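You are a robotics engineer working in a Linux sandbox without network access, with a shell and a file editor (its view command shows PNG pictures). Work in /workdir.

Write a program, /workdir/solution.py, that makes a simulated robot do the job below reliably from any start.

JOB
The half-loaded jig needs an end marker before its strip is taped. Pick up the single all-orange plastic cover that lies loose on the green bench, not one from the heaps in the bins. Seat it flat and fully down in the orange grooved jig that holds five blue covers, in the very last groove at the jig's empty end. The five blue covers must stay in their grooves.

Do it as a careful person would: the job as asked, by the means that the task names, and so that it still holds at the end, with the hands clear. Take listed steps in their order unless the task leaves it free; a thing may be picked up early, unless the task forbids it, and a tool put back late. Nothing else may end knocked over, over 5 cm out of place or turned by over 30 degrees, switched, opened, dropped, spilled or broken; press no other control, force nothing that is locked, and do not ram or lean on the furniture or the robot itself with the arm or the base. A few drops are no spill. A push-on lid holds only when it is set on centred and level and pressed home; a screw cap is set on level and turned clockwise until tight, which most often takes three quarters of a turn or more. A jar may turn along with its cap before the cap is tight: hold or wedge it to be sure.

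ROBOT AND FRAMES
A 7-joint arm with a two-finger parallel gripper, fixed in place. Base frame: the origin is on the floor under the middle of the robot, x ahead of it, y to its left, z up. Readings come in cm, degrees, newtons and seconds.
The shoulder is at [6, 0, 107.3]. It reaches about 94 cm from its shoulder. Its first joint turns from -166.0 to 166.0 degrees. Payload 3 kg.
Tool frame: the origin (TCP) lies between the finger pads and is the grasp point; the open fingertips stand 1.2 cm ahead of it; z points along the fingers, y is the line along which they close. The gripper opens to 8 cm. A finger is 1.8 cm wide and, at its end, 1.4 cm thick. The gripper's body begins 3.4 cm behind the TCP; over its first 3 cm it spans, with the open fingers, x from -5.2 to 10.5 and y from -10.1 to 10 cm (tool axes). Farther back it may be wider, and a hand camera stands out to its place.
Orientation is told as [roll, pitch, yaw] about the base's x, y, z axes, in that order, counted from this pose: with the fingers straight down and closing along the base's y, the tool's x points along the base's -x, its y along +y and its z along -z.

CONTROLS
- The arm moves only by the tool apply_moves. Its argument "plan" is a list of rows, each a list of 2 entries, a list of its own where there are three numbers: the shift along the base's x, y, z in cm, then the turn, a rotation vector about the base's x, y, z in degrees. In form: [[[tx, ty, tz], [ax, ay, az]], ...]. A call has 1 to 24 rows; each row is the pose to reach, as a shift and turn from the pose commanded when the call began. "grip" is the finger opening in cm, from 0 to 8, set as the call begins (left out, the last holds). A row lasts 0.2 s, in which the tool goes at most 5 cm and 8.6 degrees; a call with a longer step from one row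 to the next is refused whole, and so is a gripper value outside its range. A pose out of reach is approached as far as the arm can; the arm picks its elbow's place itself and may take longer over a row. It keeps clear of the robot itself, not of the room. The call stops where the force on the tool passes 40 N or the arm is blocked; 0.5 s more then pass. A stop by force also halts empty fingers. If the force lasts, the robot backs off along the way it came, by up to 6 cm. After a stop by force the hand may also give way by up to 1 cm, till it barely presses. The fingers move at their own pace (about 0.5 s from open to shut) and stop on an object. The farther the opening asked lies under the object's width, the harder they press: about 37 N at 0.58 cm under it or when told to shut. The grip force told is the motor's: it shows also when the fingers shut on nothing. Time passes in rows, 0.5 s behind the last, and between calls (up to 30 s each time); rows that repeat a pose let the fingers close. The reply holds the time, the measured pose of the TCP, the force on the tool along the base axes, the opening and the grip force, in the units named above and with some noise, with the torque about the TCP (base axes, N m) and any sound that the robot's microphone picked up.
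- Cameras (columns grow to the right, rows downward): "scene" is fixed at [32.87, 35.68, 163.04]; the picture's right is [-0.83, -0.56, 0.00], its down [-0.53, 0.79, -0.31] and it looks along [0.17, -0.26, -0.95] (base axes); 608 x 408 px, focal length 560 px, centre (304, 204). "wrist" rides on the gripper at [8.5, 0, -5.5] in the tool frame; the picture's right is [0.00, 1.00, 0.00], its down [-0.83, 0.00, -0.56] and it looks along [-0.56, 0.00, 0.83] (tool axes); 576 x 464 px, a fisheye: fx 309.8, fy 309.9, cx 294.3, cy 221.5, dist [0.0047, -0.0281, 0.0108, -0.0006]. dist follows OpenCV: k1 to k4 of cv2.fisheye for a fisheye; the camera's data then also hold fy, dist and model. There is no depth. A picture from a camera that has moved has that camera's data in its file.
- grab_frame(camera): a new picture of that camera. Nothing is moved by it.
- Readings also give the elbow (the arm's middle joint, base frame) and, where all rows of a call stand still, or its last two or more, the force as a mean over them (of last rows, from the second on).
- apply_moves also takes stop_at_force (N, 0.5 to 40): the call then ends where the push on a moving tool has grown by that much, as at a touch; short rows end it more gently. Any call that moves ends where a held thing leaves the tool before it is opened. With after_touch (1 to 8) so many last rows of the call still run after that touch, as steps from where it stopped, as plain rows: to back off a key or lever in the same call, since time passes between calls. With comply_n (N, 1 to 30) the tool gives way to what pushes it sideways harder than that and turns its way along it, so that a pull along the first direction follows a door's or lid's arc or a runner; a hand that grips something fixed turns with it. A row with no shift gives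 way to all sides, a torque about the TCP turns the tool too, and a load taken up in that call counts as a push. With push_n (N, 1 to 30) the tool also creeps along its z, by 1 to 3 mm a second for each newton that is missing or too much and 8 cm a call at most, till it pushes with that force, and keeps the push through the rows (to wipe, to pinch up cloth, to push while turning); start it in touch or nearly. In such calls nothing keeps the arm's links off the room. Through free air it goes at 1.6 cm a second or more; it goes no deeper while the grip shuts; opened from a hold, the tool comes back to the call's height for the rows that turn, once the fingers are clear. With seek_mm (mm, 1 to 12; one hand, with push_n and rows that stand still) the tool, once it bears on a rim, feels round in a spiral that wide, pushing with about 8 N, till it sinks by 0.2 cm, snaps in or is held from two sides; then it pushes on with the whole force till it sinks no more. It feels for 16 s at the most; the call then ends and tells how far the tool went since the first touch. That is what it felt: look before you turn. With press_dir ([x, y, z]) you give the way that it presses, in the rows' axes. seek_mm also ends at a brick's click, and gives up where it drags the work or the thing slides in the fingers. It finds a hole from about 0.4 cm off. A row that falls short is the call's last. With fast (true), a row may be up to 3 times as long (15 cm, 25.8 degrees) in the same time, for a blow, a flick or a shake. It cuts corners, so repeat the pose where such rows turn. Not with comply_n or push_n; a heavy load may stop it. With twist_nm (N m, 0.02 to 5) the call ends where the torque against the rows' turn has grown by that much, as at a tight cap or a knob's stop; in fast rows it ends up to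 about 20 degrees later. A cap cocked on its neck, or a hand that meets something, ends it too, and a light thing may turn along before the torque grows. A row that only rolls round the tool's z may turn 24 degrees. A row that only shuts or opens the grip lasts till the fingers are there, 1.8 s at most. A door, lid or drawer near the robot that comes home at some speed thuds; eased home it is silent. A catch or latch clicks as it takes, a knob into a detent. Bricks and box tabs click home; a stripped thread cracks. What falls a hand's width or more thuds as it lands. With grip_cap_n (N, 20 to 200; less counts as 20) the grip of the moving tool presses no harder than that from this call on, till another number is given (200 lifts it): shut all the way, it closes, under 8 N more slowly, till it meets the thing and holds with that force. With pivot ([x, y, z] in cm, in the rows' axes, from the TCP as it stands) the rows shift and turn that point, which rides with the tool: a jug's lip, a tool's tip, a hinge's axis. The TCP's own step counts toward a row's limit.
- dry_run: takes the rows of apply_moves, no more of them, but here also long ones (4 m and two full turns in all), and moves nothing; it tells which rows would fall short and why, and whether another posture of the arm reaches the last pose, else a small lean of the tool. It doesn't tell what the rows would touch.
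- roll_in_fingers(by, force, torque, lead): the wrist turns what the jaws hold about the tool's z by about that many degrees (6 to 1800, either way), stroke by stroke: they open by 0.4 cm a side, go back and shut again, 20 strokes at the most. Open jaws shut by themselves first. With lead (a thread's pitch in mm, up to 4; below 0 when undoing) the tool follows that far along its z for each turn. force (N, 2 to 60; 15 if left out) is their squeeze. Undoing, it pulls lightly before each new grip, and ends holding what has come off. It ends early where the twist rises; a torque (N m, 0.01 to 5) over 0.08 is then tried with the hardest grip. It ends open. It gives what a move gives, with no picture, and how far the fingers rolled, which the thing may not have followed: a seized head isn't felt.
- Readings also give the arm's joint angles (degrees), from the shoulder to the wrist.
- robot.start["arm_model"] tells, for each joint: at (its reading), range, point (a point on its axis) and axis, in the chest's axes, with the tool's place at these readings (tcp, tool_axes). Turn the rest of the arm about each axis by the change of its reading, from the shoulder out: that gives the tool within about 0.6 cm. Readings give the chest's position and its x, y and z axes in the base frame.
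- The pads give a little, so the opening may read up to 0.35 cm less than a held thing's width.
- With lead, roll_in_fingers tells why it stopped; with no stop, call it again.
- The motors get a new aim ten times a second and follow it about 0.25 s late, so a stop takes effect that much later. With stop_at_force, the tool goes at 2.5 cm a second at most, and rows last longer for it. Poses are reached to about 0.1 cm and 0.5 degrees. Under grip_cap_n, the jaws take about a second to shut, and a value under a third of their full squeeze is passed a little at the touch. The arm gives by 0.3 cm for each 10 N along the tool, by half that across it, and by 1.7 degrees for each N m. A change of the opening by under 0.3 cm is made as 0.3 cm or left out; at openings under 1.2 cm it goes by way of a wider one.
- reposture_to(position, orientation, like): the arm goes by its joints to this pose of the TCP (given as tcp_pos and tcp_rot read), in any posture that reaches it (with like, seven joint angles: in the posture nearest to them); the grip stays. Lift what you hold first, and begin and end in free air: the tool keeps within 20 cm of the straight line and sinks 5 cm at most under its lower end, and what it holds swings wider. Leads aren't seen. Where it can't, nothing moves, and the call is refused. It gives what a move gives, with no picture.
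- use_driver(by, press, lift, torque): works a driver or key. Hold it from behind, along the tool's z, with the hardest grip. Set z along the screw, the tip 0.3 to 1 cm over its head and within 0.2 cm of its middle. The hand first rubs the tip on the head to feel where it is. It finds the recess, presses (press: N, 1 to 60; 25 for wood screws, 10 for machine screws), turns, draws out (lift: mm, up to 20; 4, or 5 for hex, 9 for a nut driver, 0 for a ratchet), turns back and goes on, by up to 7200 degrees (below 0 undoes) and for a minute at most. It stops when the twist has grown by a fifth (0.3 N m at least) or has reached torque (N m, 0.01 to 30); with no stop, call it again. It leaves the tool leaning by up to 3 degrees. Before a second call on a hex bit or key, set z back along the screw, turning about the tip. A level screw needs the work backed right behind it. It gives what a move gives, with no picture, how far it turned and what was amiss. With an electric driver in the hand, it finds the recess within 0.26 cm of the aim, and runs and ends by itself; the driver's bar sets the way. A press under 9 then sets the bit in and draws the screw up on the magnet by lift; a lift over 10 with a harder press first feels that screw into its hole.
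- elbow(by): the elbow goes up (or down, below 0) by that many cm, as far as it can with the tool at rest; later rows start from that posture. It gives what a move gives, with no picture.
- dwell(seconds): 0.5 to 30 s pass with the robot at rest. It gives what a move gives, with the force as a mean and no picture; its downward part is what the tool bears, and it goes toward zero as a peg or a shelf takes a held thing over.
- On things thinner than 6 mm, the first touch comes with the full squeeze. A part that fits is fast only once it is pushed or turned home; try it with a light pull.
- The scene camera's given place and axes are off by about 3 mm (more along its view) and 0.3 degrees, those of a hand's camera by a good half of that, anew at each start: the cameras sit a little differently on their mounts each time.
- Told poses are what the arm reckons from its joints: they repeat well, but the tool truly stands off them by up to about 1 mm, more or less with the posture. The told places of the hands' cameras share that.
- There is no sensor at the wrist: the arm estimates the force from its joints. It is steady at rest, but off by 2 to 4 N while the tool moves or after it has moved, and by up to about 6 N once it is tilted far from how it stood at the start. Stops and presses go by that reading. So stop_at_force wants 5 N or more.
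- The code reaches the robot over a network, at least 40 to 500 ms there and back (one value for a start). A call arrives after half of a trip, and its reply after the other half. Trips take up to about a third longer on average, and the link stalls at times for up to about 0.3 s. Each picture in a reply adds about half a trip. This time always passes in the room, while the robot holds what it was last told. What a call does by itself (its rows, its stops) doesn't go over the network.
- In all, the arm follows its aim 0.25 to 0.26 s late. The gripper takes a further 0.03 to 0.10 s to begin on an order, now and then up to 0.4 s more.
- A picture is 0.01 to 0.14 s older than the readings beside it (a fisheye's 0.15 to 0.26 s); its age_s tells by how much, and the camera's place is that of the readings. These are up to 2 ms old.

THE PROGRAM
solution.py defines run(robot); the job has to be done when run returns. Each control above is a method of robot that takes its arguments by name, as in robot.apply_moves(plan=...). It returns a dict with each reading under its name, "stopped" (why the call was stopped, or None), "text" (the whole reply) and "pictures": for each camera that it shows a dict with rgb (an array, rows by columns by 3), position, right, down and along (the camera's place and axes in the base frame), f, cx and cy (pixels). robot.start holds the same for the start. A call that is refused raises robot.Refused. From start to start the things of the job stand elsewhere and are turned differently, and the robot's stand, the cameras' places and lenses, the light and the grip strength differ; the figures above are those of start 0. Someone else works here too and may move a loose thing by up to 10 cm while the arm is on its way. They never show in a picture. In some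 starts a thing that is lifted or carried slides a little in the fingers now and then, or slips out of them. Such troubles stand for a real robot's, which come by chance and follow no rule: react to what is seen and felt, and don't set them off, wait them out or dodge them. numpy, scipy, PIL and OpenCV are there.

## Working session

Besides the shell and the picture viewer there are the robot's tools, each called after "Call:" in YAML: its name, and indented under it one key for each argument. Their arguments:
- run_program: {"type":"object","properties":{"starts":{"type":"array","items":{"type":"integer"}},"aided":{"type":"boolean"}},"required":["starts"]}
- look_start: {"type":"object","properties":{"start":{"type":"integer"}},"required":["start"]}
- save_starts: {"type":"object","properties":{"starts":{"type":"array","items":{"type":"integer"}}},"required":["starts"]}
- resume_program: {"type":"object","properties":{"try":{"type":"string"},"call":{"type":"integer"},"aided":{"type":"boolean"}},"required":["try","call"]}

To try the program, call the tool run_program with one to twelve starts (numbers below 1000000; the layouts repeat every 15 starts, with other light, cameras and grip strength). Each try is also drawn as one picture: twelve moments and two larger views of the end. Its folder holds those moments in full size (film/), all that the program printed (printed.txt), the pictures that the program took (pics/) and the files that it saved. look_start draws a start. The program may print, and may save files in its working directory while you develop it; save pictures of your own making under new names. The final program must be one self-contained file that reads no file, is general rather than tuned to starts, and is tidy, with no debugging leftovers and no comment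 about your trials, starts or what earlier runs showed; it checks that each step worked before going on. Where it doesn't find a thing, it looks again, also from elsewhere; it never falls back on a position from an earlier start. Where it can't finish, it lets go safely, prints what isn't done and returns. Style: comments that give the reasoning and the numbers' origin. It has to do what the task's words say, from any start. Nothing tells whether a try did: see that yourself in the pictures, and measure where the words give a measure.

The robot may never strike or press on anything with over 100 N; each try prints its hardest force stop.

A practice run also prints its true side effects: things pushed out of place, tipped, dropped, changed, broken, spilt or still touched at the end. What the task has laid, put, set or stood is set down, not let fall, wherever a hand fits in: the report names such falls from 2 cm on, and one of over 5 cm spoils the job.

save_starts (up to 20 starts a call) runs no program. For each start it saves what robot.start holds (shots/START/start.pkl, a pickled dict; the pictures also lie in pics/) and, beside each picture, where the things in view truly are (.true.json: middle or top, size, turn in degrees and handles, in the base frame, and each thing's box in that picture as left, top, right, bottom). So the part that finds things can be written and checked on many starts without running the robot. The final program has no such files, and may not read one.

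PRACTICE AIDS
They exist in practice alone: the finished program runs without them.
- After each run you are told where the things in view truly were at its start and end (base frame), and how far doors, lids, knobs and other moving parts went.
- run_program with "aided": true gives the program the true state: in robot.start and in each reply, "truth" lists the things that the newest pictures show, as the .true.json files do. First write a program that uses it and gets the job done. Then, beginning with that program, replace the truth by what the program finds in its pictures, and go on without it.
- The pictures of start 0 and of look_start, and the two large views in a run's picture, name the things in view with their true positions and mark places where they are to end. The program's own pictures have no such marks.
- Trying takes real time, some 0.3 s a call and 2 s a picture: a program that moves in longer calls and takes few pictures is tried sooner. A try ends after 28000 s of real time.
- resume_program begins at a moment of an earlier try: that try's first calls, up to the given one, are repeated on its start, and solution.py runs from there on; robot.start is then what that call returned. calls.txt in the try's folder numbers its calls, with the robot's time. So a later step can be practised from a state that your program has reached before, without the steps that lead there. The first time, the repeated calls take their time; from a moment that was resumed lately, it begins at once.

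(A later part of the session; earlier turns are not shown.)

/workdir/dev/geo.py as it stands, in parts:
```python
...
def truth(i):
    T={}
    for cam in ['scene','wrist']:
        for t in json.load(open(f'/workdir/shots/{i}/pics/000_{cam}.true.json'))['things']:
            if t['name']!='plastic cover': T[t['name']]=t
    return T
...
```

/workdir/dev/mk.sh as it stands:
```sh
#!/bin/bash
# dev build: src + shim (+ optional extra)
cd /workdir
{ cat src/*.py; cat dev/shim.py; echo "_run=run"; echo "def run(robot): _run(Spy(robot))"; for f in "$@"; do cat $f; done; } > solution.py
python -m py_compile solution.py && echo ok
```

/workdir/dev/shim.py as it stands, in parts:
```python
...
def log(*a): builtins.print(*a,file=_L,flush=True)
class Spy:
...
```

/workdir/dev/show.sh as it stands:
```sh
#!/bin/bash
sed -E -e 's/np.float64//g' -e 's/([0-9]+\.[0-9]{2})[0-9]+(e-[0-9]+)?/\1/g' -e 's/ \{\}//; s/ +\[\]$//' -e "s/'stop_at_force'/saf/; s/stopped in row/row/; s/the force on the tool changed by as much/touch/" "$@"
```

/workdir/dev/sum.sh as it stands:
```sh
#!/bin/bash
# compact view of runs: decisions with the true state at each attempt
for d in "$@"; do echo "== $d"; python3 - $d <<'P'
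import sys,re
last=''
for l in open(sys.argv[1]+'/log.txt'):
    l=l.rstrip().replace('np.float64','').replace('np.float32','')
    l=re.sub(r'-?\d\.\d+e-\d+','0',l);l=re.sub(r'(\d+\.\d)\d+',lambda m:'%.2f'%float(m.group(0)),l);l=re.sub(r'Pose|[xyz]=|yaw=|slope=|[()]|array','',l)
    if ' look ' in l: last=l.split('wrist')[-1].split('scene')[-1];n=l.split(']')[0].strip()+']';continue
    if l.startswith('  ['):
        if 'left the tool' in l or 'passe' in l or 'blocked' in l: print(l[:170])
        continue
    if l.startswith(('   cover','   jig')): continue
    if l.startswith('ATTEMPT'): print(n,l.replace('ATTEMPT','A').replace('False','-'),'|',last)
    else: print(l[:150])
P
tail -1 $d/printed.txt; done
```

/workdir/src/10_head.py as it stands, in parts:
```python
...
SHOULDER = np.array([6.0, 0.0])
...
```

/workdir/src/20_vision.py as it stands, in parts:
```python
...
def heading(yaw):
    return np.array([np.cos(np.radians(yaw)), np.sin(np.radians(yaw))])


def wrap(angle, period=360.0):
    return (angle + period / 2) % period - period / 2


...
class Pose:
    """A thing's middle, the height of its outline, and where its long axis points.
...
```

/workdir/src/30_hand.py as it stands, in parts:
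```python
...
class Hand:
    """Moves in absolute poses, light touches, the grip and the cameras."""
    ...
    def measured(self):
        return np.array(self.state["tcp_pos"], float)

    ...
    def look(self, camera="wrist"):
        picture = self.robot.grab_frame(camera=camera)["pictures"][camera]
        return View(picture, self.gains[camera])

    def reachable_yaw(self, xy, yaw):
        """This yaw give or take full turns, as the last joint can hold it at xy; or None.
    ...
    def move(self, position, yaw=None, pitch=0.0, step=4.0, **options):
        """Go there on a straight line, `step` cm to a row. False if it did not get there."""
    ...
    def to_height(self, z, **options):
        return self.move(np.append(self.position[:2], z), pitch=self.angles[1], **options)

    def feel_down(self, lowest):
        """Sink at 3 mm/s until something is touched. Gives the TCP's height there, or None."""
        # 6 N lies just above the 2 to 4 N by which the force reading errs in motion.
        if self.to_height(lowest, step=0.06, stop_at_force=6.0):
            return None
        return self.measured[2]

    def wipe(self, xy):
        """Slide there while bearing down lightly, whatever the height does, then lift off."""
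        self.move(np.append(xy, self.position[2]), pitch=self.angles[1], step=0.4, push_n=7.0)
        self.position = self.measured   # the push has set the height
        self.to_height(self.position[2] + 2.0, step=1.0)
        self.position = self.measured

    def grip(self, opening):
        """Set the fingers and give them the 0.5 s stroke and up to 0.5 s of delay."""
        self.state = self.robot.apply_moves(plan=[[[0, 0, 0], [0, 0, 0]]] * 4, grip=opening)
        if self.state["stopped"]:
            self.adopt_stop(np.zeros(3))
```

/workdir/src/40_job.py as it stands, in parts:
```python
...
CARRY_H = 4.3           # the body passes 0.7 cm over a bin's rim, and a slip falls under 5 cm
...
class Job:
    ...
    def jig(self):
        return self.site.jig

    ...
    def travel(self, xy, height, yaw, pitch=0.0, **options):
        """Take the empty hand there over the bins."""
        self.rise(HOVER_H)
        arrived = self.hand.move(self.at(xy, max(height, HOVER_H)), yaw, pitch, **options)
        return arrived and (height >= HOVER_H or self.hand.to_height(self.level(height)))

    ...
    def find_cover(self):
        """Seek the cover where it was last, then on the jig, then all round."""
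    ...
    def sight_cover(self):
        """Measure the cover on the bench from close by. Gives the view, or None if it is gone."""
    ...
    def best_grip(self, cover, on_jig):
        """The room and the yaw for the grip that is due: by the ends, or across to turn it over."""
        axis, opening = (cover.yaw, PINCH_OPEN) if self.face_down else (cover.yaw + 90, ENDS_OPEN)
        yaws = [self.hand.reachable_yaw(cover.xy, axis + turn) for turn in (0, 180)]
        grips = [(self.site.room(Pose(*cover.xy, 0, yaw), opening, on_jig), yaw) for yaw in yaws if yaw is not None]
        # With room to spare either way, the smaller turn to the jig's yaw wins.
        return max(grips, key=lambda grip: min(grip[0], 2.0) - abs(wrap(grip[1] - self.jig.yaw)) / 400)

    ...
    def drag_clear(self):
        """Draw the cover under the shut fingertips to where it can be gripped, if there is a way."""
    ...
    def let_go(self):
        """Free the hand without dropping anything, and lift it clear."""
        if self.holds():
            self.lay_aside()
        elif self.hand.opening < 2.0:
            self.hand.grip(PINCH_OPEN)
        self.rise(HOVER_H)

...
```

```bash
cd /workdir; ls runs/016_start26 | grep -v pkl; grep -n "passed" runs/016_start26/calls.txt | head -3; sed -n 30,36p runs/016_start26/calls.txt | cut -c1-400; ls runs/010_start0 runs/011_start0 | head -50; cat dev/e3.py | head -70
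```

```text
calls.txt
film
film.png
log.txt
pics
printed.txt
solution.py
30 39.5 s grab_frame
31 41.3 s apply_moves
32 46.0 s apply_moves
33 50.6 s apply_moves
34 52.5 s apply_moves
35 54.2 s apply_moves
36 55.9 s apply_moves
runs/010_start0:
calls.txt
f003.pkl
f008.pkl
f011.pkl
f016.pkl
f019.pkl
f024.pkl
f027.pkl
f030.pkl
f038.pkl
f041.pkl
f049.pkl
f052.pkl
f055.pkl
f063.pkl
f066.pkl
f072.pkl
f075.pkl
f080.pkl
f083.pkl
f088.pkl
f091.pkl
f096.pkl
f099.pkl
f102.pkl
f108.pkl
f111.pkl
f117.pkl
f120.pkl
f123.pkl
f128.pkl
f131.pkl
f136.pkl
f139.pkl
f142.pkl
f147.pkl
f150.pkl
film
film.png
log.txt
pics
printed.txt
solution.py

runs/011_start0:
calls.txt
f003.pkl
f006.pkl
f012.pkl
def run(robot):
    R=Spy(robot);H=Hand(R)
    s=robot.start['pictures']['scene'];p=np.array(s['position']);a=np.array(s['along'])
    c=p+a*(112-p[2])/a[2];log(c)
    H.move([c[0]+12,c[1]-4,108],0,grip=7.6);H.look('scene')
    for pos,rot in [([c[0]+18,c[1]-4,112],[0,-90,0]),([c[0]+18,c[1]-4,112],[90,0,90]),([c[0]+18,c[1]-4,112],[-90,0,-90]),([c[0]+18,c[1]-4,112],[0,90,180])]:
        try:
            R.reposture_to(position=pos,orientation=rot);R.dwell(seconds=.6);H.look('scene')
        except R.Refused as e: log('refused',e)
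```

```bash
cd /workdir; cat dev/e4.py; bash dev/sum.sh runs/014_start0 2>/dev/null | head -30; grep -l DRAG runs/*/log.txt
```

```text
def run(robot):
    R=Spy(robot);H=Hand(R)
    rng=np.random.default_rng(int(robot.start['pictures']['wrist']['rgb'].sum())%100000)
    def cov(tag=None):
        H.look()
        if tag: log('PIC',R.n,tag)
        return R.truth['filmless']
    H.to_height(100)
    c=R.truth['filmless'];H.move([*c['centre'][:2],101],H.reachable_yaw(np.array(c['centre']),120) or 0);cov()
    g=R.truth['tenth'];gy=10.5 if g['yaw']<30 else 55.5
    def J():
        g=R.truth['grooved2'];return Pose(*g['centre'][:2],77.6,gy+90)
    def align(c,z):
        y=J().yaw+wrap(c['yaw']+90-J().yaw,180)
        y=H.reachable_yaw(np.array(c['centre']),y) or H.reachable_yaw(np.array(c['centre']),y+180)
        return H.move([*c['centre'][:2],z],y)
    def drag(c,p,to):
        H.to_height(max(H.position[2],82));H.grip(0);H.move([*p,82],J().yaw+rng.uniform(-15,15))
        H.to_height(c['foot_top_z'][1]+1.2+.6,stop_at_force=6);z=H.feel_down(77.3)
        if z is None: log('RES drag no touch');return
        H.to_height(z-.15);f=H.state['contact_force'];cov()
        ok=H.move([*(p+to),z-.15],step=.5,stop_at_force=15);H.to_height(82);d=cov()
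        log('RES drag',ok,'z',z,f,'want',np.round(to,1),'got',np.round(np.array(d['centre'])-c['centre'],1),'dyaw',wrap(d['yaw']-c['yaw']),'tilt',c['tilt'],d['tilt'])
    def pick():
        for _ in range(5):
            H.to_height(max(H.position[2],88.2));c=cov();align(c,88.2);H.grip(7.6);c=cov('hover');C=Pose(*c['centre'],c['yaw'])
            align(c,81.5);c2=cov('near')
            if np.linalg.norm(np.array(c2['centre'])-c['centre'])>.5: continue
            foot,top=c['foot_top_z'];j=J()
            room=box_distance(j,JIG_L,JIG_W,C.world(np.vstack([lattice(3.7,5.3,-.9,.9,.5),lattice(-5.3,-3.7,-.9,.9,.5)]))).min()
            if foot<76.2 and (top>76.9 or room<.3):
                pts=C.world([[-2.2,0],[0,0],[2.2,0]])[:,:2];d=box_distance(j,JIG_L,JIG_W,pts);p=pts[d.argmax()]
                n=np.array([box_distance(j,JIG_L,JIG_W,p+e)-d.max() for e in np.eye(2)*.01]);n/=np.linalg.norm(n)
                drag(c,p+n*max(0,1.9-d.max()),n*3);continue
            on=foot>76.9
            if on: H.grip(6.9)
            H.to_height(top+1.4,stop_at_force=6);cov('low');z=H.feel_down(78.7 if on else 76.8);cov('touch')
            H.grip(0);w=H.opening;H.to_height(81.2,step=1);d=cov('held')
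            log('RES pick from',c['foot_top_z'],'t',c['tilt'],np.round(j.local(C.xy),1),round(wrap(c['yaw']-gy,180)),'z',z,'w',w,H.opening,'->',d['foot_top_z'],d['tilt'])
            if H.opening>5.5 and H.opening<6.5: return True
        return False
    if not pick(): return
    for k in range(6):
        j=J();p=j.world([rng.uniform(1,9),rng.uniform(-4.5,1)])
        if k==0: p=j.world([GROOVES[-2],0])
        H.move([p[0],p[1],81.2 if k else 79.5],H.reachable_yaw(p,j.yaw+(rng.uniform(-35,35) if k else 0)),step=2);H.grip(8);cov('dropped')
        H.move([*j.world([4,0])[:2],88.2],j.yaw);cov('jighover');H.to_height(84);cov('jiglow');H.to_height(101);cov('over')
        if not pick(): log('RES GAVE UP');return
== runs/014_start0
PIC 8 hover
PIC 10 near
PIC 12 low
PIC 14 touch
PIC 17 held
RES pick from [76.0, 76.5] t 0 [-15.3 -13.1] 8 z 77.29 w 6.04 6.04 -> [79.9, 80.6] 2
PIC 20 dropped
PIC 22 jighover
PIC 24 jiglow
PIC 26 over
PIC 31 hover
PIC 33 near
PIC 36 low
PIC 38 touch
PIC 41 held
RES pick from [77.3, 77.8] t 0 [ 5.2 -0. ] 0 z 78.87 w 0.0 0.0 -> [77.3, 77.8] 0
PIC 46 hover
PIC 48 near
PIC 51 low
PIC 53 touch
PIC 56 held
RES pick from [77.3, 77.8] t 0 [5.3 0.3] 0 z 78.83 w 6.04 6.04 -> [79.7, 80.2] 0
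PIC 59 dropped
PIC 61 jighover
PIC 63 jiglow
PIC 65 over
PIC 70 hover
PIC 72 near
PIC 75 low
runs/015_start21/log.txt
runs/015_start5/log.txt
runs/016_start21/log.txt
runs/016_start26/log.txt
runs/016_start27/log.txt
runs/016_start5/log.txt
```

```bash
cd /workdir; grep -h "RES drag" runs/*/log.txt | bash dev/show.sh | cut -c1-200; grep -h -B4 "RES drag" runs/014_start*/log.txt | bash dev/show.sh | cut -c1-200 | head -30; grep -n -A6 "DRAG" runs/015_start*/log.txt | bash dev/show.sh | cut -c1-220 | head -30
```

```text
RES drag True z 78.5 [-2.3, 0.0, -1.1] want [-0.5  2.9] got [0. 0. 0.] dyaw 0.0 tilt 37 37
RES drag no touch
RES drag no touch
RES drag False z 77.25 [-3.3, -0.9, 4.6] want [-0.5  2.9] got [0. 0. 0.] dyaw 0.0 tilt 37 37
RES drag no touch
RES drag False z 80.74 [-0.2, 0.0, 4.8] want [1.7 2.5] got [0. 0. 0.] dyaw 0.0 tilt 0 0
RES drag False z 80.76 [-1.1, -0.7, 3.4] want [1.7 2.5] got [0. 0. 0.] dyaw 0.0 tilt 0 0
RES drag False z 80.77 [-1.6, -3.5, 4.7] want [1.7 2.5] got [0. 0. 0.] dyaw 0.0 tilt 0 0
RES drag False z 80.79 [-0.2, -1.6, 4.4] want [1.7 2.5] got [0. 0. 0.] dyaw 0.0 tilt 0 0
RES drag False z 80.81 [-1.1, -2.6, 2.6] want [1.7 2.5] got [0. 0. 0.] dyaw 0.0 tilt 0 0
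RES drag False z 80.71 [0.3, 0.2, 4.0] want [1.7 2.5] got [0. 0. 0.] dyaw 0.0 tilt 27 27
RES drag False z 80.82 [0.0, 1.5, 4.8] want [1.7 2.5] got [0. 0. 0.] dyaw 0.0 tilt 27 27
RES drag False z 80.8 [-1.3, 0.2, 3.3] want [1.7 2.5] got [0. 0. 0.] dyaw 0.0 tilt 27 27
RES drag False z 80.84 [0.3, 1.0, 3.8] want [1.7 2.5] got [0. 0. 0.] dyaw 0.0 tilt 27 27
RES drag True z 80.83 [1.0, -1.0, 3.6] want [1.7 2.5] got [0. 0. 0.] dyaw 0.0 tilt 27 27
RES drag False z 80.7 [-0.7, -0.2, 5.4] want [1.7 2.5] got [0. 0. 0.] dyaw 0.0 tilt 0 0
RES drag False z 80.81 [0.4, 0.4, 3.0] want [1.7 2.5] got [0. 0. 0.] dyaw 0.0 tilt 0 0
RES drag False z 80.76 [0.0, 1.4, 3.4] want [1.7 2.5] got [0. 0. 0.] dyaw 0.0 tilt 0 0
RES drag False z 80.8 [-0.9, 0.0, 3.2] want [1.7 2.5] got [0. 0. 0.] dyaw 0.0 tilt 0 0
RES drag False z 80.8 [0.5, 0.7, 4.7] want [1.7 2.5] got [0. 0. 0.] dyaw 0.0 tilt 0 0
RES drag False z 80.69 [2.6, 0.1, 2.8] want [-2.5  1.7] got [0. 0. 0.] dyaw 0.0 tilt 26 26
RES drag False z 80.8 [3.5, 2.0, 2.5] want [-2.5  1.7] got [0. 0. 0.] dyaw 0.0 tilt 26 26
RES drag False z 80.84 [3.0, -0.3, 2.1] want [-2.5  1.7] got [0. 0. 0.] dyaw 0.0 tilt 26 26
RES drag False z 80.69 [2.6, -0.3, 3.8] want [-2.5  1.7] got [0. 0. 0.] dyaw 0.0 tilt 26 26
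RES drag False z 80.77 [1.1, -1.3, 1.8] want [-2.5  1.7] got [0. 0. 0.] dyaw 0.0 tilt 26 26
  [177] look wrist T [48.2, 36.2, 77.5] y-3 t37 z[75.7, 79.3] rel(0.9,1.4)
  [178] t=193 [45.14, 40.91, 78.33] [0.0, -0.4, 104.1] F [-2.2, -3.3, 0.1] w 0.0 28.6 {saf: 15}
  [179] t=194 [45.17, 41.02, 81.95] [0.2, -0.2, 104.5] F [-0.7, 0.2, -1.5] w 0.0 28.6
  [180] look wrist T [48.2, 36.2, 77.5] y-3 t37 z[75.7, 79.3] rel(0.9,1.4)
RES drag True z 78.5 [-2.3, 0.0, -1.1] want [-0.5  2.9] got [0. 0. 0.] dyaw 0.0 tilt 37 37
--
  [191] t=206 [45.72, 38.04, 81.08] [0.3, -0.1, 115.2] F [-0.4, 0.4, 1.3] w 0.0 25.7 {saf: 6}
  [192] t=211 [45.76, 38.04, 79.75] [0.3, -0.1, 115.2] F [-1.1, 1.3, 1.0] w 0.0 25.6 {saf: 6.0}
  [193] t=216 [45.75, 38.02, 78.41] [0.3, -0.1, 115.2] F [-1.6, 2.0, 0.6] w 0.0 25.0 {saf: 6.0}
  [194] t=220 [45.71, 38.02, 77.27] [0.3, -0.1, 115.2] F [-0.8, 0.7, 0.9] w 0.0 25.3 {saf: 6.0}
RES drag no touch
--
  [205] t=232 [45.72, 38.02, 81.06] [0.3, -0.1, 105.9] F [-0.4, 0.0, -0.5] w 0.0 27.6 {saf: 6}
  [206] t=237 [45.79, 38.03, 79.68] [0.3, -0.1, 105.9] F [0.3, 1.3, -0.4] w 0.0 26.8 {saf: 6.0}
  [207] t=242 [45.72, 38.1, 78.43] [0.3, -0.1, 105.9] F [-0.7, 1.9, -0.6] w 0.0 27.8 {saf: 6.0}
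  [208] t=247 [45.7, 38.07, 77.29] [0.3, -0.1, 105.9] F [-0.7, -0.7, 1.1] w 0.0 26.6 {saf: 6.0}
RES drag no touch
--
  [224] look wrist T [48.2, 36.2, 77.5] y-3 t37 z[75.7, 79.3] rel(0.9,1.4)
  [225] t=276 [45.57, 38.89, 77.23] [0.0, 0.1, 96.4] F [-0.2, 1.0, -0.3] w 0.0 0.0 {saf: 15} row 4: the force on the tool passed its limit at
  [226] t=278 [45.59, 38.83, 82.03] [0.0, 0.0, 96.4] F [-1.0, 0.2, -0.9] w 0.0 0.2
  [227] look wrist T [48.2, 36.2, 77.5] y-3 t37 z[75.7, 79.3] rel(0.9,1.4)
RES drag False z 77.25 [-3.3, -0.9, 4.6] want [-0.5  2.9] got [0. 0. 0.] dyaw 0.0 tilt 37 37
--
  [238] t=289 [45.73, 38.05, 81.09] [0.0, -0.1, 113.6] F [0.4, 0.5, -0.8] w 0.0 28.6 {saf: 6}
  [239] t=294 [45.74, 38.0, 79.81] [0.0, -0.1, 113.6] F [0.4, 0.2, -1.2] w 0.0 28.6 {saf: 6.0}
  [240] t=299 [45.76, 38.01, 78.5] [0.0, -0.1, 113.6] F [-0.7, 0.0, 0.0] w 0.0 28.1 {saf: 6.0}
  [241] t=304 [45.71, 37.99, 77.3] [0.0, -0.1, 113.6] F [0.1, 0.3, 0.1] w 0.0 28.5 {saf: 6.0}
RES drag no touch
--
runs/015_start21/log.txt:49:   DRAG (Pose(x=(29.10), y=(60.98), z=0, yaw=(150.0), slope=0.0), array([3., 1.]))
runs/015_start21/log.txt-50-  [39] t=57 [29.09, 60.98, 88.25] [0.1, -0.1, 149.9] F [2.1, 2.7, -1.2] w 0.0 26.2 {'grip': 0.0}
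runs/015_start21/log.txt-51-  [40] t=62 [29.09, 61.02, 78.61] [0.1, -0.1, 149.9] F [1.4, 2.8, 0.0] w 0.0 25.8 {saf: 8.0}
runs/015_start21/log.txt-52-  [41] t=67 [29.08, 61.02, 77.42] [0.1, -0.1, 149.9] F [2.0, 0.8, 0.5] w 0.0 25.8 {saf: 6.0}
runs/015_start21/log.txt-53-  [42] t=69 [29.08, 61.02, 77.42] [0.1, -0.1, 149.9] F [2.0, 0.9, 0.4] w 3.5 0.1 {'grip': 3.5}
runs/015_start21/log.txt-54-  [43] t=70 [29.12, 60.99, 88.24] [-0.2, -0.1, 149.9] F [0.6, 1.1, -0.4] w 3.5 0.1
runs/015_start21/log.txt-55-  [44] t=72 [27.71, 62.58, 102.25] [-0.2, 0.2, 145.3] F [1.6, 0.4, -2.1] w 7.99 0.1 {'grip': 8.0}
--
runs/015_start5/log.txt:13:   DRAG None
runs/015_start5/log.txt-14-  [11] t=15 [4.05, 48.04, 88.27] [-0.1, 0.2, -125.1] F [-0.6, 0.1, -0.2] w 7.59 0.1 {'grip': 7.6}
runs/015_start5/log.txt-15-  [12] look wrist T [40.0, 65.6, 76.2] y5 t0 z[76.0, 76.5] rel(9.9,-18.6)
runs/015_start5/log.txt-16-   cover None
runs/015_start5/log.txt-17-MOVED
runs/015_start5/log.txt-18-  [13] t=18 [4.1, 48.01, 102.25] [-0.1, -0.1, 145.1] F [-1.4, -0.8, -0.2] w 7.99 0.0 {'grip': 8.0}
runs/015_start5/log.txt-19-  [14] look wrist T [40.0, 65.6, 76.2] y5 t0 z[76.0, 76.5] rel(9.9,-18.6)
```

```bash
cd /workdir; cat > dev/e5.py <<'E'
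def run(robot):
    R=Spy(robot);H=Hand(R)
    def cov():
        H.look();return R.truth['filmless']
    H.to_height(100)
    c=R.truth['filmless'];H.move([*c['centre'][:2],101],H.reachable_yaw(np.array(c['centre']),120) or 0);cov()
    H.move([*R.truth['filmless']['centre'][:2],88]);H.to_height(82);c=cov()
    home=np.array(c['centre'][:2])
    k=0
    for op,depth,step,dy in VAR:
        c=cov();p=np.array(c['centre'][:2])
        y=H.reachable_yaw(p,H.yaw+wrap(c['yaw']+dy-H.yaw,180))
        if y is None: y=H.reachable_yaw(p,H.yaw+wrap(c['yaw']+dy-H.yaw,180)+180)
        H.move([*p,82],y,grip=op);H.grip(op)
        H.to_height(78.4,stop_at_force=8);z=H.feel_down(77.3)
        if z is None or z>78.2: log('RES no touch',z);H.to_height(82);continue
        f0=H.state['contact_force'][2]
        H.to_height(z-depth);f=H.state['contact_force'][2]
        d=home-p
        to=heading(c['yaw']+(0,90)[k%2])*4;k+=1
        if to@d<0: to=-to
        ok=H.move([*(p+to),z-depth],step=step);st=H.state['stopped'];went=H.measured[:2]-p;f2=H.state['contact_force']
        H.to_height(82);d=cov()
        log('RES op',op,'depth',depth,'step',step,'dy',dy,('along','across')[(k-1)%2],'z',z,f0,f,f2,'went %.1f got %.1f'%(np.linalg.norm(went),np.linalg.norm(np.array(d['centre'][:2])-p)),'dyaw',wrap(d['yaw']-c['yaw']),'tilt',d['tilt'],(st or '')[:40])
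E
cat > dev/p.py <<'E'
VAR=[(op,d,s,dy) for op,d,s,dy in [(0,0,.4,0),(0,.1,.4,0),(0,.3,.4,0),(0,.1,.15,0),(0,.1,1.2,0),(0,.1,.4,90),(0.8,.1,.4,0),(2,.1,.4,90),(2,.3,.4,90)] for _ in range(2)]
E
bash dev/mk.sh dev/p.py dev/e5.py
```

```text
ok
```

Call:
run_program:
  starts: [0]
  aided: true

```text
start 0: the program ran to its end; ended at 277 s after 171 calls; force stops 3, the hardest at 40 N; side effects: reject cover was dragged, not carried; picture: runs/017_start0/film.png
truly, at the start (base frame, cm): filmless cover middle [64.4, 15.5, 76.2], turned 19.0 degrees; tenth groove of jig 2 top [47.5, 34.7, 77.3], turned 10.0 degrees; plastic cover middle [50.0, 21.6, 77.6], turned 10.0 degrees; plastic cover middle [49.8, 23.1, 77.6], turned 10.0 degrees; plastic cover middle [49.5, 24.5, 77.6], turned 10.0 degrees; plastic cover middle [49.0, 25.9, 77.6], turned 10.0 degrees; plastic cover middle [49.1, 27.5, 77.6], turned 10.0 degrees; grooved jig number 2 middle [48.7, 28.1, 76.8], turned 10.0 degrees; plastic cover middle [61.7, 38.1, 82.2], turned 142.0 degrees; plastic cover middle [64.0, 38.4, 84.2], turned -37.0 degrees; plastic cover middle [62.1, 39.0, 82.6], turned 92.0 degrees; plastic cover middle [64.5, 37.1, 81.9], turned -141.0 degrees; plastic cover middle [63.9, 39.3, 83.2], turned -111.0 degrees; plastic cover middle [66.1, 37.6, 82.9], turned -173.0 degrees; plastic cover middle [63.8, 40.0, 83.7], turned -140.0 degrees; plastic cover middle [65.8, 38.6, 82.5], turned 156.0 degrees
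truly, at the end (base frame, cm): filmless cover middle [62.9, 15.4, 76.2], turned 21.0 degrees; tenth groove of jig 2 top [47.5, 34.7, 77.3], turned 10.0 degrees; plastic cover middle [50.0, 21.6, 77.6], turned 10.0 degrees; plastic cover middle [49.8, 23.1, 77.6], turned 10.0 degrees; plastic cover middle [49.5, 24.5, 77.6], turned 10.0 degrees; plastic cover middle [49.0, 25.9, 77.6], turned 10.0 degrees; plastic cover middle [49.1, 27.5, 77.6], turned 10.0 degrees; grooved jig number 1 middle [79.9, 26.8, 76.8], turned 21.0 degrees; grooved jig number 2 middle [48.7, 28.1, 76.8], turned 10.0 degrees; plastic cover middle [64.5, 37.1, 81.9], turned -141.0 degrees; grooved jig number 3 middle [86.4, 1.4, 76.8], turned -58.0 degrees; plastic cover middle [87.0, 1.8, 77.6], turned -58.0 degrees; plastic cover middle [66.1, 37.6, 82.9], turned -173.0 degrees; plastic cover middle [61.7, 38.1, 82.2], turned 142.0 degrees; plastic cover middle [88.3, 2.6, 77.6], turned -58.0 degrees; plastic cover middle [64.0, 38.4, 84.2], turned -37.0 degrees
```

```bash
cd /workdir; grep RES runs/017_start0/log.txt | bash dev/show.sh | cut -c1-220; cat dev/old_job_width.py | head -120
```

```text
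RES op 0 depth 0 step 0.4 dy 0 along z 77.72 -0.1 -0.6 [-0.9, 0.7, -0.2] went 4.0 got 0.2 dyaw 0.0 tilt 0 
RES op 0 depth 0 step 0.4 dy 0 across z 77.74 0.1 0.0 [-0.9, 0.1, -0.4] went 4.0 got 0.1 dyaw 0.0 tilt 0 
RES op 0 depth 0.1 step 0.4 dy 0 along z 77.73 -0.2 1.7 [0.9, 0.5, 2.6] went 4.0 got 1.3 dyaw 0.0 tilt 0 
RES op 0 depth 0.1 step 0.4 dy 0 across z 77.73 0.3 2.7 [-1.4, 0.7, 1.2] went 1.4 got 0.3 dyaw 0.0 tilt 0 row 6: the force on the tool 
RES op 0 depth 0.3 step 0.4 dy 0 along z 77.72 0.1 6.1 [-0.9, -0.5, -1.1] went 0.3 got 0.1 dyaw 0.0 tilt 0 row 3: the force on the tool 
RES op 0 depth 0.3 step 0.4 dy 0 across z 77.75 0.2 6.5 [-1.4, -0.3, -1.0] went 4.0 got 1.6 dyaw 0.0 tilt 0 
RES op 0 depth 0.1 step 0.15 dy 0 along z 77.73 -0.1 1.5 [-2.2, -0.1, 2.7] went 4.0 got 3.4 dyaw 1.0 tilt 3 
RES op 0 depth 0.1 step 0.15 dy 0 across z 77.74 0.0 2.4 [1.4, -2.5, 2.4] went 3.9 got 3.5 dyaw 1.0 tilt 0 
RES op 0 depth 0.1 step 1.2 dy 0 along z 77.73 -0.5 1.3 [0.1, 1.0, 2.3] went 3.9 got 0.5 dyaw -1.0 tilt 0 
RES op 0 depth 0.1 step 1.2 dy 0 across z 77.74 -0.6 1.9 [-0.5, 1.1, -0.7] went 4.0 got 0.2 dyaw 0.0 tilt 0 
RES op 0 depth 0.1 step 0.4 dy 90 along z 77.73 0.3 2.2 [0.6, 0.7, 2.9] went 4.0 got 1.5 dyaw 1.0 tilt 0 
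RES op 0 depth 0.1 step 0.4 dy 90 across z 77.74 1.7 3.6 [-0.2, 1.2, 0.0] went 4.0 got 0.4 dyaw 0.0 tilt 0 
RES op 0.8 depth 0.1 step 0.4 dy 0 along z 77.76 1.2 3.2 [-0.2, 1.5, 2.0] went 4.0 got 1.2 dyaw 0.0 tilt 0 
RES op 0.8 depth 0.1 step 0.4 dy 0 across z 77.74 1.0 2.0 [-0.9, 0.9, -0.8] went 4.0 got 0.6 dyaw 0.0 tilt 0 
RES op 2 depth 0.1 step 0.4 dy 90 along z 77.74 1.2 3.2 [-1.3, 0.5, 0.1] went 1.9 got 0.4 dyaw 0.0 tilt 0 row 7: the force on the tool 
RES op 2 depth 0.1 step 0.4 dy 90 across z 77.72 0.6 3.0 [-0.5, 0.7, -0.1] went 4.0 got 0.2 dyaw 0.0 tilt 0 
RES op 2 depth 0.3 step 0.4 dy 90 along z 77.72 0.7 6.5 [2.8, 2.7, 4.9] went 3.8 got 1.7 dyaw 0.0 tilt 0 
RES op 2 depth 0.3 step 0.4 dy 90 across z 77.72 0.8 7.3 [-1.6, -0.1, -0.8] went 4.0 got 0.4 dyaw 0.0 tilt 0 
# ---------------------------------------------------------------- the job

CARRY_H = 5.2
HOVER_H = 12.0
SEARCH_H = 26.0
OPEN = 2.8
HELD_OUTLINE = COVER_OUTLINE[(COVER_OUTLINE[:, 0] < -1.0) | (COVER_OUTLINE[:, 2] > 0.75)]


class Unfinished(Exception):
    """The job cannot go on."""


class Job:
    def __init__(self, robot):
        self.hand = Hand(robot)
        self.bench = BENCH_Z
        self.jig = self.cover = None
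        self.bins = []

    def survey(self):
        hand = self.hand
        self.cover = None
        scene = hand.look("scene")
        centre = scene.position + scene.axes[2] * (self.bench - scene.position[2]) / scene.axes[2][2]
        self.bins = self.bins or find_bins(scene, centre, self.bench)
        for offset in [None, (0, 0), (-8, 18), (-8, -18)]:
            if offset is not None:
                hand.to_height(max(hand.position[2], self.bench + HOVER_H))
                middle = self.jig.xy if self.jig else centre[:2]
                hand.move(np.append(middle + offset, self.bench + SEARCH_H))
                scene = hand.look("scene")
            jig = None
            for camera in ("scene", "wrist"):
                view = scene if camera == "scene" else hand.look()
                jig = jig or find_jig(view, centre, self.bench)
                self.cover = self.cover or find_cover_on_bench(view, centre, self.bench)
                self.jig = jig or self.jig
                if self.jig and self.cover:
                    return
        raise Unfinished("not found")

    def bin_room(self, xy, yaw):
        body = Pose(*xy, 0, yaw).world(np.vstack([lattice(-5.2, 5.2, -10, 10, 1.0), lattice(-10.5, -5.2, -4, 4, 1.0)]))
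        return min([-cv2.pointPolygonTest(hull, (float(x), float(y)), True) for hull in self.bins for x, y, _ in body], default=99)

    def choose_yaw(self, xy, axis):
        options = [self.hand.reachable_yaw(xy, axis + turn) for turn in (0, 180)]
        return max((yaw for yaw in options if yaw is not None),
                   key=lambda yaw: min(self.bin_room(xy, yaw), 3) - abs(yaw - self.hand.yaw) / 400)

    def sight_cover(self, reaches):
        view = self.hand.look()
        guess = Pose(*self.cover.xy, self.bench + COVER_RIM, self.cover.yaw)
        cover = fit_cover(view, coverness(view, None), guess, (1, 1, 0.05, 8, 1e-3), reaches)
        if cover is None:
            guess = find_cover_on_bench(view, guess.xy, self.bench, 16.0)
            cover = guess and fit_cover(view, coverness(view, None), guess, (1, 1, 0.05, 8, 1e-3), reaches)
        log('   cover', cover)
        self.cover = cover
        return cover

    def pick(self):
        hand = self.hand
        for _ in range(4):
            hand.to_height(max(hand.position[2], self.bench + HOVER_H))
            yaw = self.choose_yaw(self.cover.xy, self.cover.yaw)
            log('   room', self.bin_room(self.cover.xy, yaw))
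            hand.move(np.append(self.cover.xy, self.bench + HOVER_H), yaw, grip=OPEN)
            for height in (TIP + 3.0, TIP + 0.7, None):
                if not self.sight_cover((1.0, 0.5, 0.3)):
                    return False
                off = Pose(*hand.position, hand.yaw).local(self.cover.xy)
                turn = wrap(self.cover.yaw - hand.yaw, 180)
                if np.linalg.norm(off) > 1.5 or abs(turn) > 20:
                    break
                if height is None:
                    hand.move(np.append(self.cover.xy, hand.position[2]), hand.yaw + turn)
                    touch = hand.feel_down(self.bench + TIP - 0.6)
                    if touch is None or touch > self.bench + TIP + 0.35:
                        break
                    self.bench = touch - TIP
                    if not self.sight_cover((0.5, 0.3)):
                        return False
                    if np.linalg.norm(Pose(*hand.position, hand.yaw).local(self.cover.xy)) > 1.0:
                        break
                    hand.grip(0)
                    if not self.holds():
                        hand.grip(OPEN)
                        break
                    return hand.to_height(self.bench + CARRY_H, step=1.0) and self.holds()
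                if not hand.move(np.append(self.cover.xy, self.bench + height), hand.yaw + turn, stop_at_force=10):
                    break
        return False

    def holds(self):
        return 0.9 < self.hand.opening < 1.5

    def place(self):
        hand = self.hand
        stage = groove(self.jig, -3)
        yaw = self.choose_yaw(stage.xy, stage.yaw)
        log('   room', self.bin_room(groove(self.jig).xy, yaw), self.bin_room(groove(self.jig).xy, yaw + 180))
        if not hand.move(np.append(stage.xy, self.bench + CARRY_H), yaw, step=1.5) or not self.holds():
            return False
        view = hand.look()
        jig = refine_jig(view, self.jig, (1.0, 0.6, 0.3, 0.2))
        log('   jig', jig)
        if jig is None:
            raise Unfinished("jig lost")
        self.jig = jig
        lift = jig.z - self.bench - JIG_H
        guess = Pose(*hand.measured + [0, 0, COVER_RIM - TIP + lift], hand.yaw)
        held = fit_cover(view, coverness(view, jig), guess, (1, 0.5, 0.03, 0.1, 8), (0.9, 0.5, 0.3, 0.2), HELD_OUTLINE)
        log('   held', held)
        if held is None:
            raise Unfinished("held lost")
        offset = Pose(*hand.position, hand.yaw).local(held.xy)
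        log('   offset', offset)
        goal = groove(jig)
```

```bash
cd /workdir; python - <<'E'
s=open('src/30_hand.py').read()
a=s.index('    def wipe');b=s.index('    def grip')
s=s[:a]+'''    def wipe(self, xy):
        """From a touch, bear down with about 3 N and slide there, then lift off."""
        # The arm gives 0.3 cm for 10 N. Faster than 0.7 cm/s the fingertips skid.
        self.to_height(self.position[2] - 0.1)
        self.move(np.append(xy, self.position[2]), pitch=self.angles[1], step=0.13)
        self.to_height(self.position[2] + 2.0, step=1.0)

'''+s[b:]
open('src/30_hand.py','w').write(s)
E
cat > dev/e6.py <<'E'
# dev: force a drag of D cm (in pieces), then do the job
_pd=Job.plan_drag
_att=Job.attempt
def _a(self):
    if not hasattr(self,'dd'):
        self.dd=1
        self.find_cover();self.travel(self.cover.xy,CARRY_H,self.best_grip(self.cover,False)[1],grip=7.6);self.sight_cover()
        for k in range(N):
            self.find_cover()
            d=self.cover.xy-self.jig.xy;d/=np.linalg.norm(d);d=np.array([-d[1],d[0]])*(1,-1)[k%2]
            if (SHOULDER-self.cover.xy)@d<0 and k==0: d=-d;self.sg=-1
            elif k==0: self.sg=1
            else: d*=self.sg
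            Job.plan_drag=lambda s:(Pose(*s.cover.xy,0,s.hand.yaw,0),d*D)
            self.drag_clear();self.let_go()
        Job.plan_drag=_pd
    return _att(self)
Job.attempt=_a
E
echo "N=1;D=7" > dev/p.py; bash dev/mk.sh dev/p.py dev/e6.py
```

```text
ok
```

Call:
run_program:
  starts: [0]
  aided: true

```text
start 0: the program ran to its end; ended at 93 s after 60 calls; force stops 0; side effects: none; picture: runs/018_start0/film.png
truly, at the start (base frame, cm): filmless cover middle [64.4, 15.5, 76.2], turned 19.0 degrees; tenth groove of jig 2 top [47.5, 34.7, 77.3], turned 10.0 degrees; plastic cover middle [50.0, 21.6, 77.6], turned 10.0 degrees; plastic cover middle [49.8, 23.1, 77.6], turned 10.0 degrees; plastic cover middle [49.5, 24.5, 77.6], turned 10.0 degrees; plastic cover middle [49.0, 25.9, 77.6], turned 10.0 degrees; plastic cover middle [49.1, 27.5, 77.6], turned 10.0 degrees; grooved jig number 2 middle [48.7, 28.1, 76.8], turned 10.0 degrees; plastic cover middle [61.7, 38.1, 82.2], turned 142.0 degrees; plastic cover middle [64.0, 38.4, 84.2], turned -37.0 degrees; plastic cover middle [62.1, 39.0, 82.6], turned 92.0 degrees; plastic cover middle [64.5, 37.1, 81.9], turned -141.0 degrees; plastic cover middle [63.9, 39.3, 83.2], turned -111.0 degrees; plastic cover middle [66.1, 37.6, 82.9], turned -173.0 degrees; plastic cover middle [63.8, 40.0, 83.7], turned -140.0 degrees; plastic cover middle [65.8, 38.6, 82.5], turned 156.0 degrees
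truly, at the end (base frame, cm): filmless cover middle [47.6, 34.7, 77.6], turned 11.0 degrees; tenth groove of jig 2 top [47.5, 34.7, 77.3], turned 11.0 degrees; plastic cover middle [49.1, 27.5, 77.6], turned 11.0 degrees; plastic cover middle [64.0, 38.4, 84.2], turned -37.0 degrees; plastic cover middle [49.0, 25.9, 77.6], turned 10.0 degrees; plastic cover middle [61.7, 38.1, 82.2], turned 142.0 degrees; plastic cover middle [62.1, 39.0, 82.6], turned 92.0 degrees; plastic cover middle [49.5, 24.5, 77.6], turned 11.0 degrees; plastic cover middle [58.3, 43.0, 81.9], turned 139.0 degrees; grooved jig number 2 middle [48.7, 28.1, 76.8], turned 11.0 degrees; plastic cover middle [63.8, 40.0, 83.7], turned -140.0 degrees; plastic cover middle [63.9, 39.3, 83.2], turned -111.0 degrees; plastic cover middle [49.8, 23.1, 77.6], turned 11.0 degrees; plastic cover middle [50.0, 21.6, 77.6], turned 11.0 degrees; plastic cover middle [64.5, 37.1, 81.9], turned -141.0 degrees; plastic cover middle [58.6, 46.0, 82.4], turned -14.0 degrees
Done: the orange cover is seated in the last groove, the five blue ones are in theirs.
```

```bash
cd /workdir; bash dev/show.sh runs/018_start0/log.txt | cut -c1-200 | sed -n 1,50p; echo "N=4;D=7" > dev/p.py; bash dev/mk.sh dev/p.py dev/e6.py
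```

```text
  [1] look scene T [64.4, 15.5, 76.2] y19 t0 z[76.0, 76.5] rel(13.3,-21.8)
  [2] t=4 [48.04, 31.62, 102.18] [0.2, 0.1, 100.8] F [-0.1, -0.4, -1.5] w 8.0 0.1 {'grip': 8.0}
  [3] look wrist T [64.4, 15.5, 76.2] y19 t0 z[76.0, 76.5] rel(13.3,-21.8)
  [4] look scene T [64.4, 15.5, 76.2] y19 t0 z[76.0, 76.5] rel(13.3,-21.8)
   jig Pose(x=(48.72), y=(28.14), z=(77.55), yaw=(100.39), slope=(1.12))
  [5] t=6 [64.32, 16.11, 102.14] [0.2, 0.0, 100.7] F [0.4, 1.6, -0.7] w 8.0 0.0 {'grip': 8.0}
  [6] look wrist T [64.4, 15.5, 76.2] y19 t0 z[76.0, 76.5] rel(13.3,-21.8)
  [7] look scene T [64.4, 15.5, 76.2] y19 t0 z[76.0, 76.5] rel(13.3,-21.8)
  [8] t=8 [64.39, 15.61, 88.14] [0.1, 0.0, 108.8] F [-0.9, 0.0, -2.1] w 7.6 0.1 {'grip': 7.6}
  [9] t=10 [64.38, 15.59, 81.41] [0.1, 0.0, 108.8] F [-0.4, 1.5, -0.8] w 7.6 0.1
  [10] look wrist T [64.4, 15.5, 76.2] y19 t0 z[76.0, 76.5] rel(13.3,-21.8)
   cover Pose(x=(64.33), y=(15.56), z=(76.30), yaw=(-160.90), slope=(9.10))
  [11] t=11 [64.38, 15.58, 88.18] [0.1, 0.0, 108.8] F [-0.7, -0.4, 0.1] w 7.6 0.0
  [12] t=13 [64.3, 15.6, 102.19] [-0.3, -0.1, 100.4] F [0.2, 1.7, -2.0] w 8.0 0.1 {'grip': 8.0}
  [13] look wrist T [64.4, 15.5, 76.2] y19 t0 z[76.0, 76.5] rel(13.3,-21.8)
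  [14] look scene T [64.4, 15.5, 76.2] y19 t0 z[76.0, 76.5] rel(13.3,-21.8)
   DRAG (Pose(x=(64.34), y=(15.53), z=0, yaw=(100.39), slope=0), array([-4.39, -5.44]))
  [15] t=15 [64.41, 15.57, 88.11] [0.1, 0.1, 100.4] F [-0.1, 0.1, -0.6] w 0.0 24.8 {'grip': 0.0}
  [16] t=19 [64.32, 15.56, 78.56] [0.1, 0.1, 100.5] F [-0.5, 0.4, -0.5] w 0.0 25.1 {saf: 8.0}
  [17] t=24 [64.33, 15.54, 77.73] [0.1, 0.1, 100.5] F [-0.7, 1.1, 0.0] w 0.0 25.5 {saf: 6.0} row 19: touch
  [18] t=25 [64.34, 15.55, 77.72] [0.1, 0.1, 100.5] F [-1.4, 1.0, 2.3] w 0.0 25.6
  [19] t=30 [62.58, 13.4, 77.73] [0.0, 0.0, 100.5] F [-0.9, 2.6, 2.6] w 0.0 25.6
  [20] t=35 [60.82, 11.12, 77.72] [0.0, 0.0, 100.5] F [0.1, 2.7, 2.6] w 0.0 25.2
  [21] t=37 [59.96, 10.1, 77.73] [0.0, 0.0, 100.4] F [0.2, 1.3, 2.0] w 0.0 24.6
  [22] t=39 [59.94, 10.03, 79.57] [0.0, 0.1, 100.5] F [-0.3, 0.6, -0.3] w 0.0 25.6
  [23] t=40 [59.95, 10.03, 79.58] [0.0, 0.1, 100.5] F [-0.5, 0.6, -0.6] w 3.51 0.0 {'grip': 3.5}
  [24] t=42 [59.95, 10.06, 88.12] [0.0, 0.1, 100.5] F [0.0, 0.1, -1.0] w 3.51 0.1
  [25] t=43 [59.96, 10.13, 102.11] [0.1, 0.1, 100.5] F [-2.2, -0.9, -0.6] w 8.0 0.1 {'grip': 8.0}
  [26] look wrist T [61.1, 10.9, 76.2] y19 t0 z[76.0, 76.5] rel(9.3,-25.8)
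  [27] look scene T [61.1, 10.9, 76.2] y19 t0 z[76.0, 76.5] rel(9.3,-25.8)
ATTEMPT Pose(x=(60.99), y=(10.99), z=(76.33), yaw=(-160.60), slope=0.0) on_jig False room 9.91 109.39 down False blocked False
  [28] t=45 [61.01, 10.98, 88.12] [0.1, 0.0, 109.3] F [-2.3, -0.4, -1.4] w 7.6 0.1 {'grip': 7.6}
  [29] look wrist T [61.1, 10.9, 76.2] y19 t0 z[76.0, 76.5] rel(9.3,-25.8)
   cover Pose(x=(61.05), y=(10.94), z=(76.32), yaw=(-160.85), slope=(2.11))
  [30] t=46 [61.01, 10.97, 88.14] [0.1, 0.0, 109.3] F [-2.6, -0.3, -1.5] w 7.6 0.0
  [31] t=50 [61.08, 10.96, 81.46] [0.1, -0.1, 109.3] F [-1.1, 0.3, -1.1] w 7.6 0.1 {saf: 8.0}
  [32] look wrist T [61.1, 10.9, 76.2] y19 t0 z[76.0, 76.5] rel(9.3,-25.8)
   cover Pose(x=(61.00), y=(10.97), z=(76.30), yaw=(-160.87), slope=(-1.03))
  [33] t=51 [61.08, 10.97, 81.48] [0.1, 0.0, 109.3] F [-1.1, 0.0, -1.1] w 7.6 0.0
  [34] t=53 [60.97, 10.97, 78.01] [0.1, 0.0, 109.3] F [-1.1, 0.9, -1.1] w 7.6 0.0 {saf: 8.0}
  [35] look wrist T [61.1, 10.9, 76.2] y19 t0 z[76.0, 76.5] rel(9.3,-25.8)
   cover Pose(x=(60.99), y=(10.99), z=(76.33), yaw=(-161.03), slope=0.0)
  [36] t=55 [61.04, 11.01, 78.02] [0.1, 0.0, 108.8] F [-1.4, 0.4, -0.8] w 7.6 0.1
  [37] t=59 [61.0, 11.01, 77.25] [0.1, 0.0, 108.8] F [-1.4, 1.2, 0.1] w 7.6 0.2 {saf: 6.0} row 18: touch
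  [38] look wrist T [61.1, 10.9, 76.2] y19 t0 z[76.0, 76.5] rel(9.3,-25.8)
   cover Pose(x=(61.03), y=(10.98), z=(76.41), yaw=(-161.16), slope=(-2.40))
  [39] t=61 [61.01, 11.01, 77.25] [0.1, 0.0, 108.8] F [-0.6, 0.8, -0.4] w 6.04 37.3 {'grip': 0.0}
  [40] t=62 [61.02, 11.02, 81.52] [0.1, 0.0, 108.8] F [0.2, 0.0, -1.2] w 6.04 37.3
  [41] t=66 [54.17, 31.29, 81.5] [-0.1, 0.0, 100.7] F [-0.6, 1.3, -0.8] w 6.04 36.9
  [42] t=68 [47.31, 35.66, 81.51] [-0.1, 0.0, 100.7] F [0.0, -0.2, -0.8] w 6.04 36.9
ok
```

Call:
run_program:
  starts: [0]
  aided: true

```text
start 0: the program ran to its end; ended at 111 s after 87 calls; force stops 0; side effects: reject cover was dragged, not carried; picture: runs/019_start0/film.png
truly, at the start (base frame, cm): filmless cover middle [64.4, 15.5, 76.2], turned 19.0 degrees; tenth groove of jig 2 top [47.5, 34.7, 77.3], turned 10.0 degrees; plastic cover middle [50.0, 21.6, 77.6], turned 10.0 degrees; plastic cover middle [49.8, 23.1, 77.6], turned 10.0 degrees; plastic cover middle [49.5, 24.5, 77.6], turned 10.0 degrees; plastic cover middle [49.0, 25.9, 77.6], turned 10.0 degrees; plastic cover middle [49.1, 27.5, 77.6], turned 10.0 degrees; grooved jig number 2 middle [48.7, 28.1, 76.8], turned 10.0 degrees; plastic cover middle [61.7, 38.1, 82.2], turned 142.0 degrees; plastic cover middle [64.0, 38.4, 84.2], turned -37.0 degrees; plastic cover middle [62.1, 39.0, 82.6], turned 92.0 degrees; plastic cover middle [64.5, 37.1, 81.9], turned -141.0 degrees; plastic cover middle [63.9, 39.3, 83.2], turned -111.0 degrees; plastic cover middle [66.1, 37.6, 82.9], turned -173.0 degrees; plastic cover middle [63.8, 40.0, 83.7], turned -140.0 degrees; plastic cover middle [65.8, 38.6, 82.5], turned 156.0 degrees
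truly, at the end (base frame, cm): filmless cover middle [65.7, 14.4, 76.3], turned 17.0 degrees; tenth groove of jig 2 top [47.5, 34.7, 77.3], turned 10.0 degrees; plastic cover middle [64.0, 38.4, 84.2], turned -37.0 degrees; plastic cover middle [66.1, 37.6, 82.9], turned -173.0 degrees; plastic cover middle [50.0, 21.6, 77.6], turned 10.0 degrees; plastic cover middle [64.5, 37.1, 81.9], turned -141.0 degrees; plastic cover middle [49.8, 23.1, 77.6], turned 10.0 degrees; plastic cover middle [65.8, 38.6, 82.5], turned 156.0 degrees; plastic cover middle [49.5, 24.5, 77.6], turned 10.0 degrees; plastic cover middle [61.7, 38.1, 82.2], turned 142.0 degrees; plastic cover middle [63.9, 39.3, 83.2], turned -111.0 degrees; grooved jig number 1 middle [79.9, 26.8, 76.8], turned 21.0 degrees; plastic cover middle [65.4, 39.5, 83.1], turned -113.0 degrees; plastic cover middle [63.8, 40.0, 83.7], turned -140.0 degrees; plastic cover middle [62.1, 39.0, 82.6], turned 92.0 degrees; plastic cover middle [49.0, 25.9, 77.6], turned 10.0 degrees
Not done: the loose orange cover was not found
```

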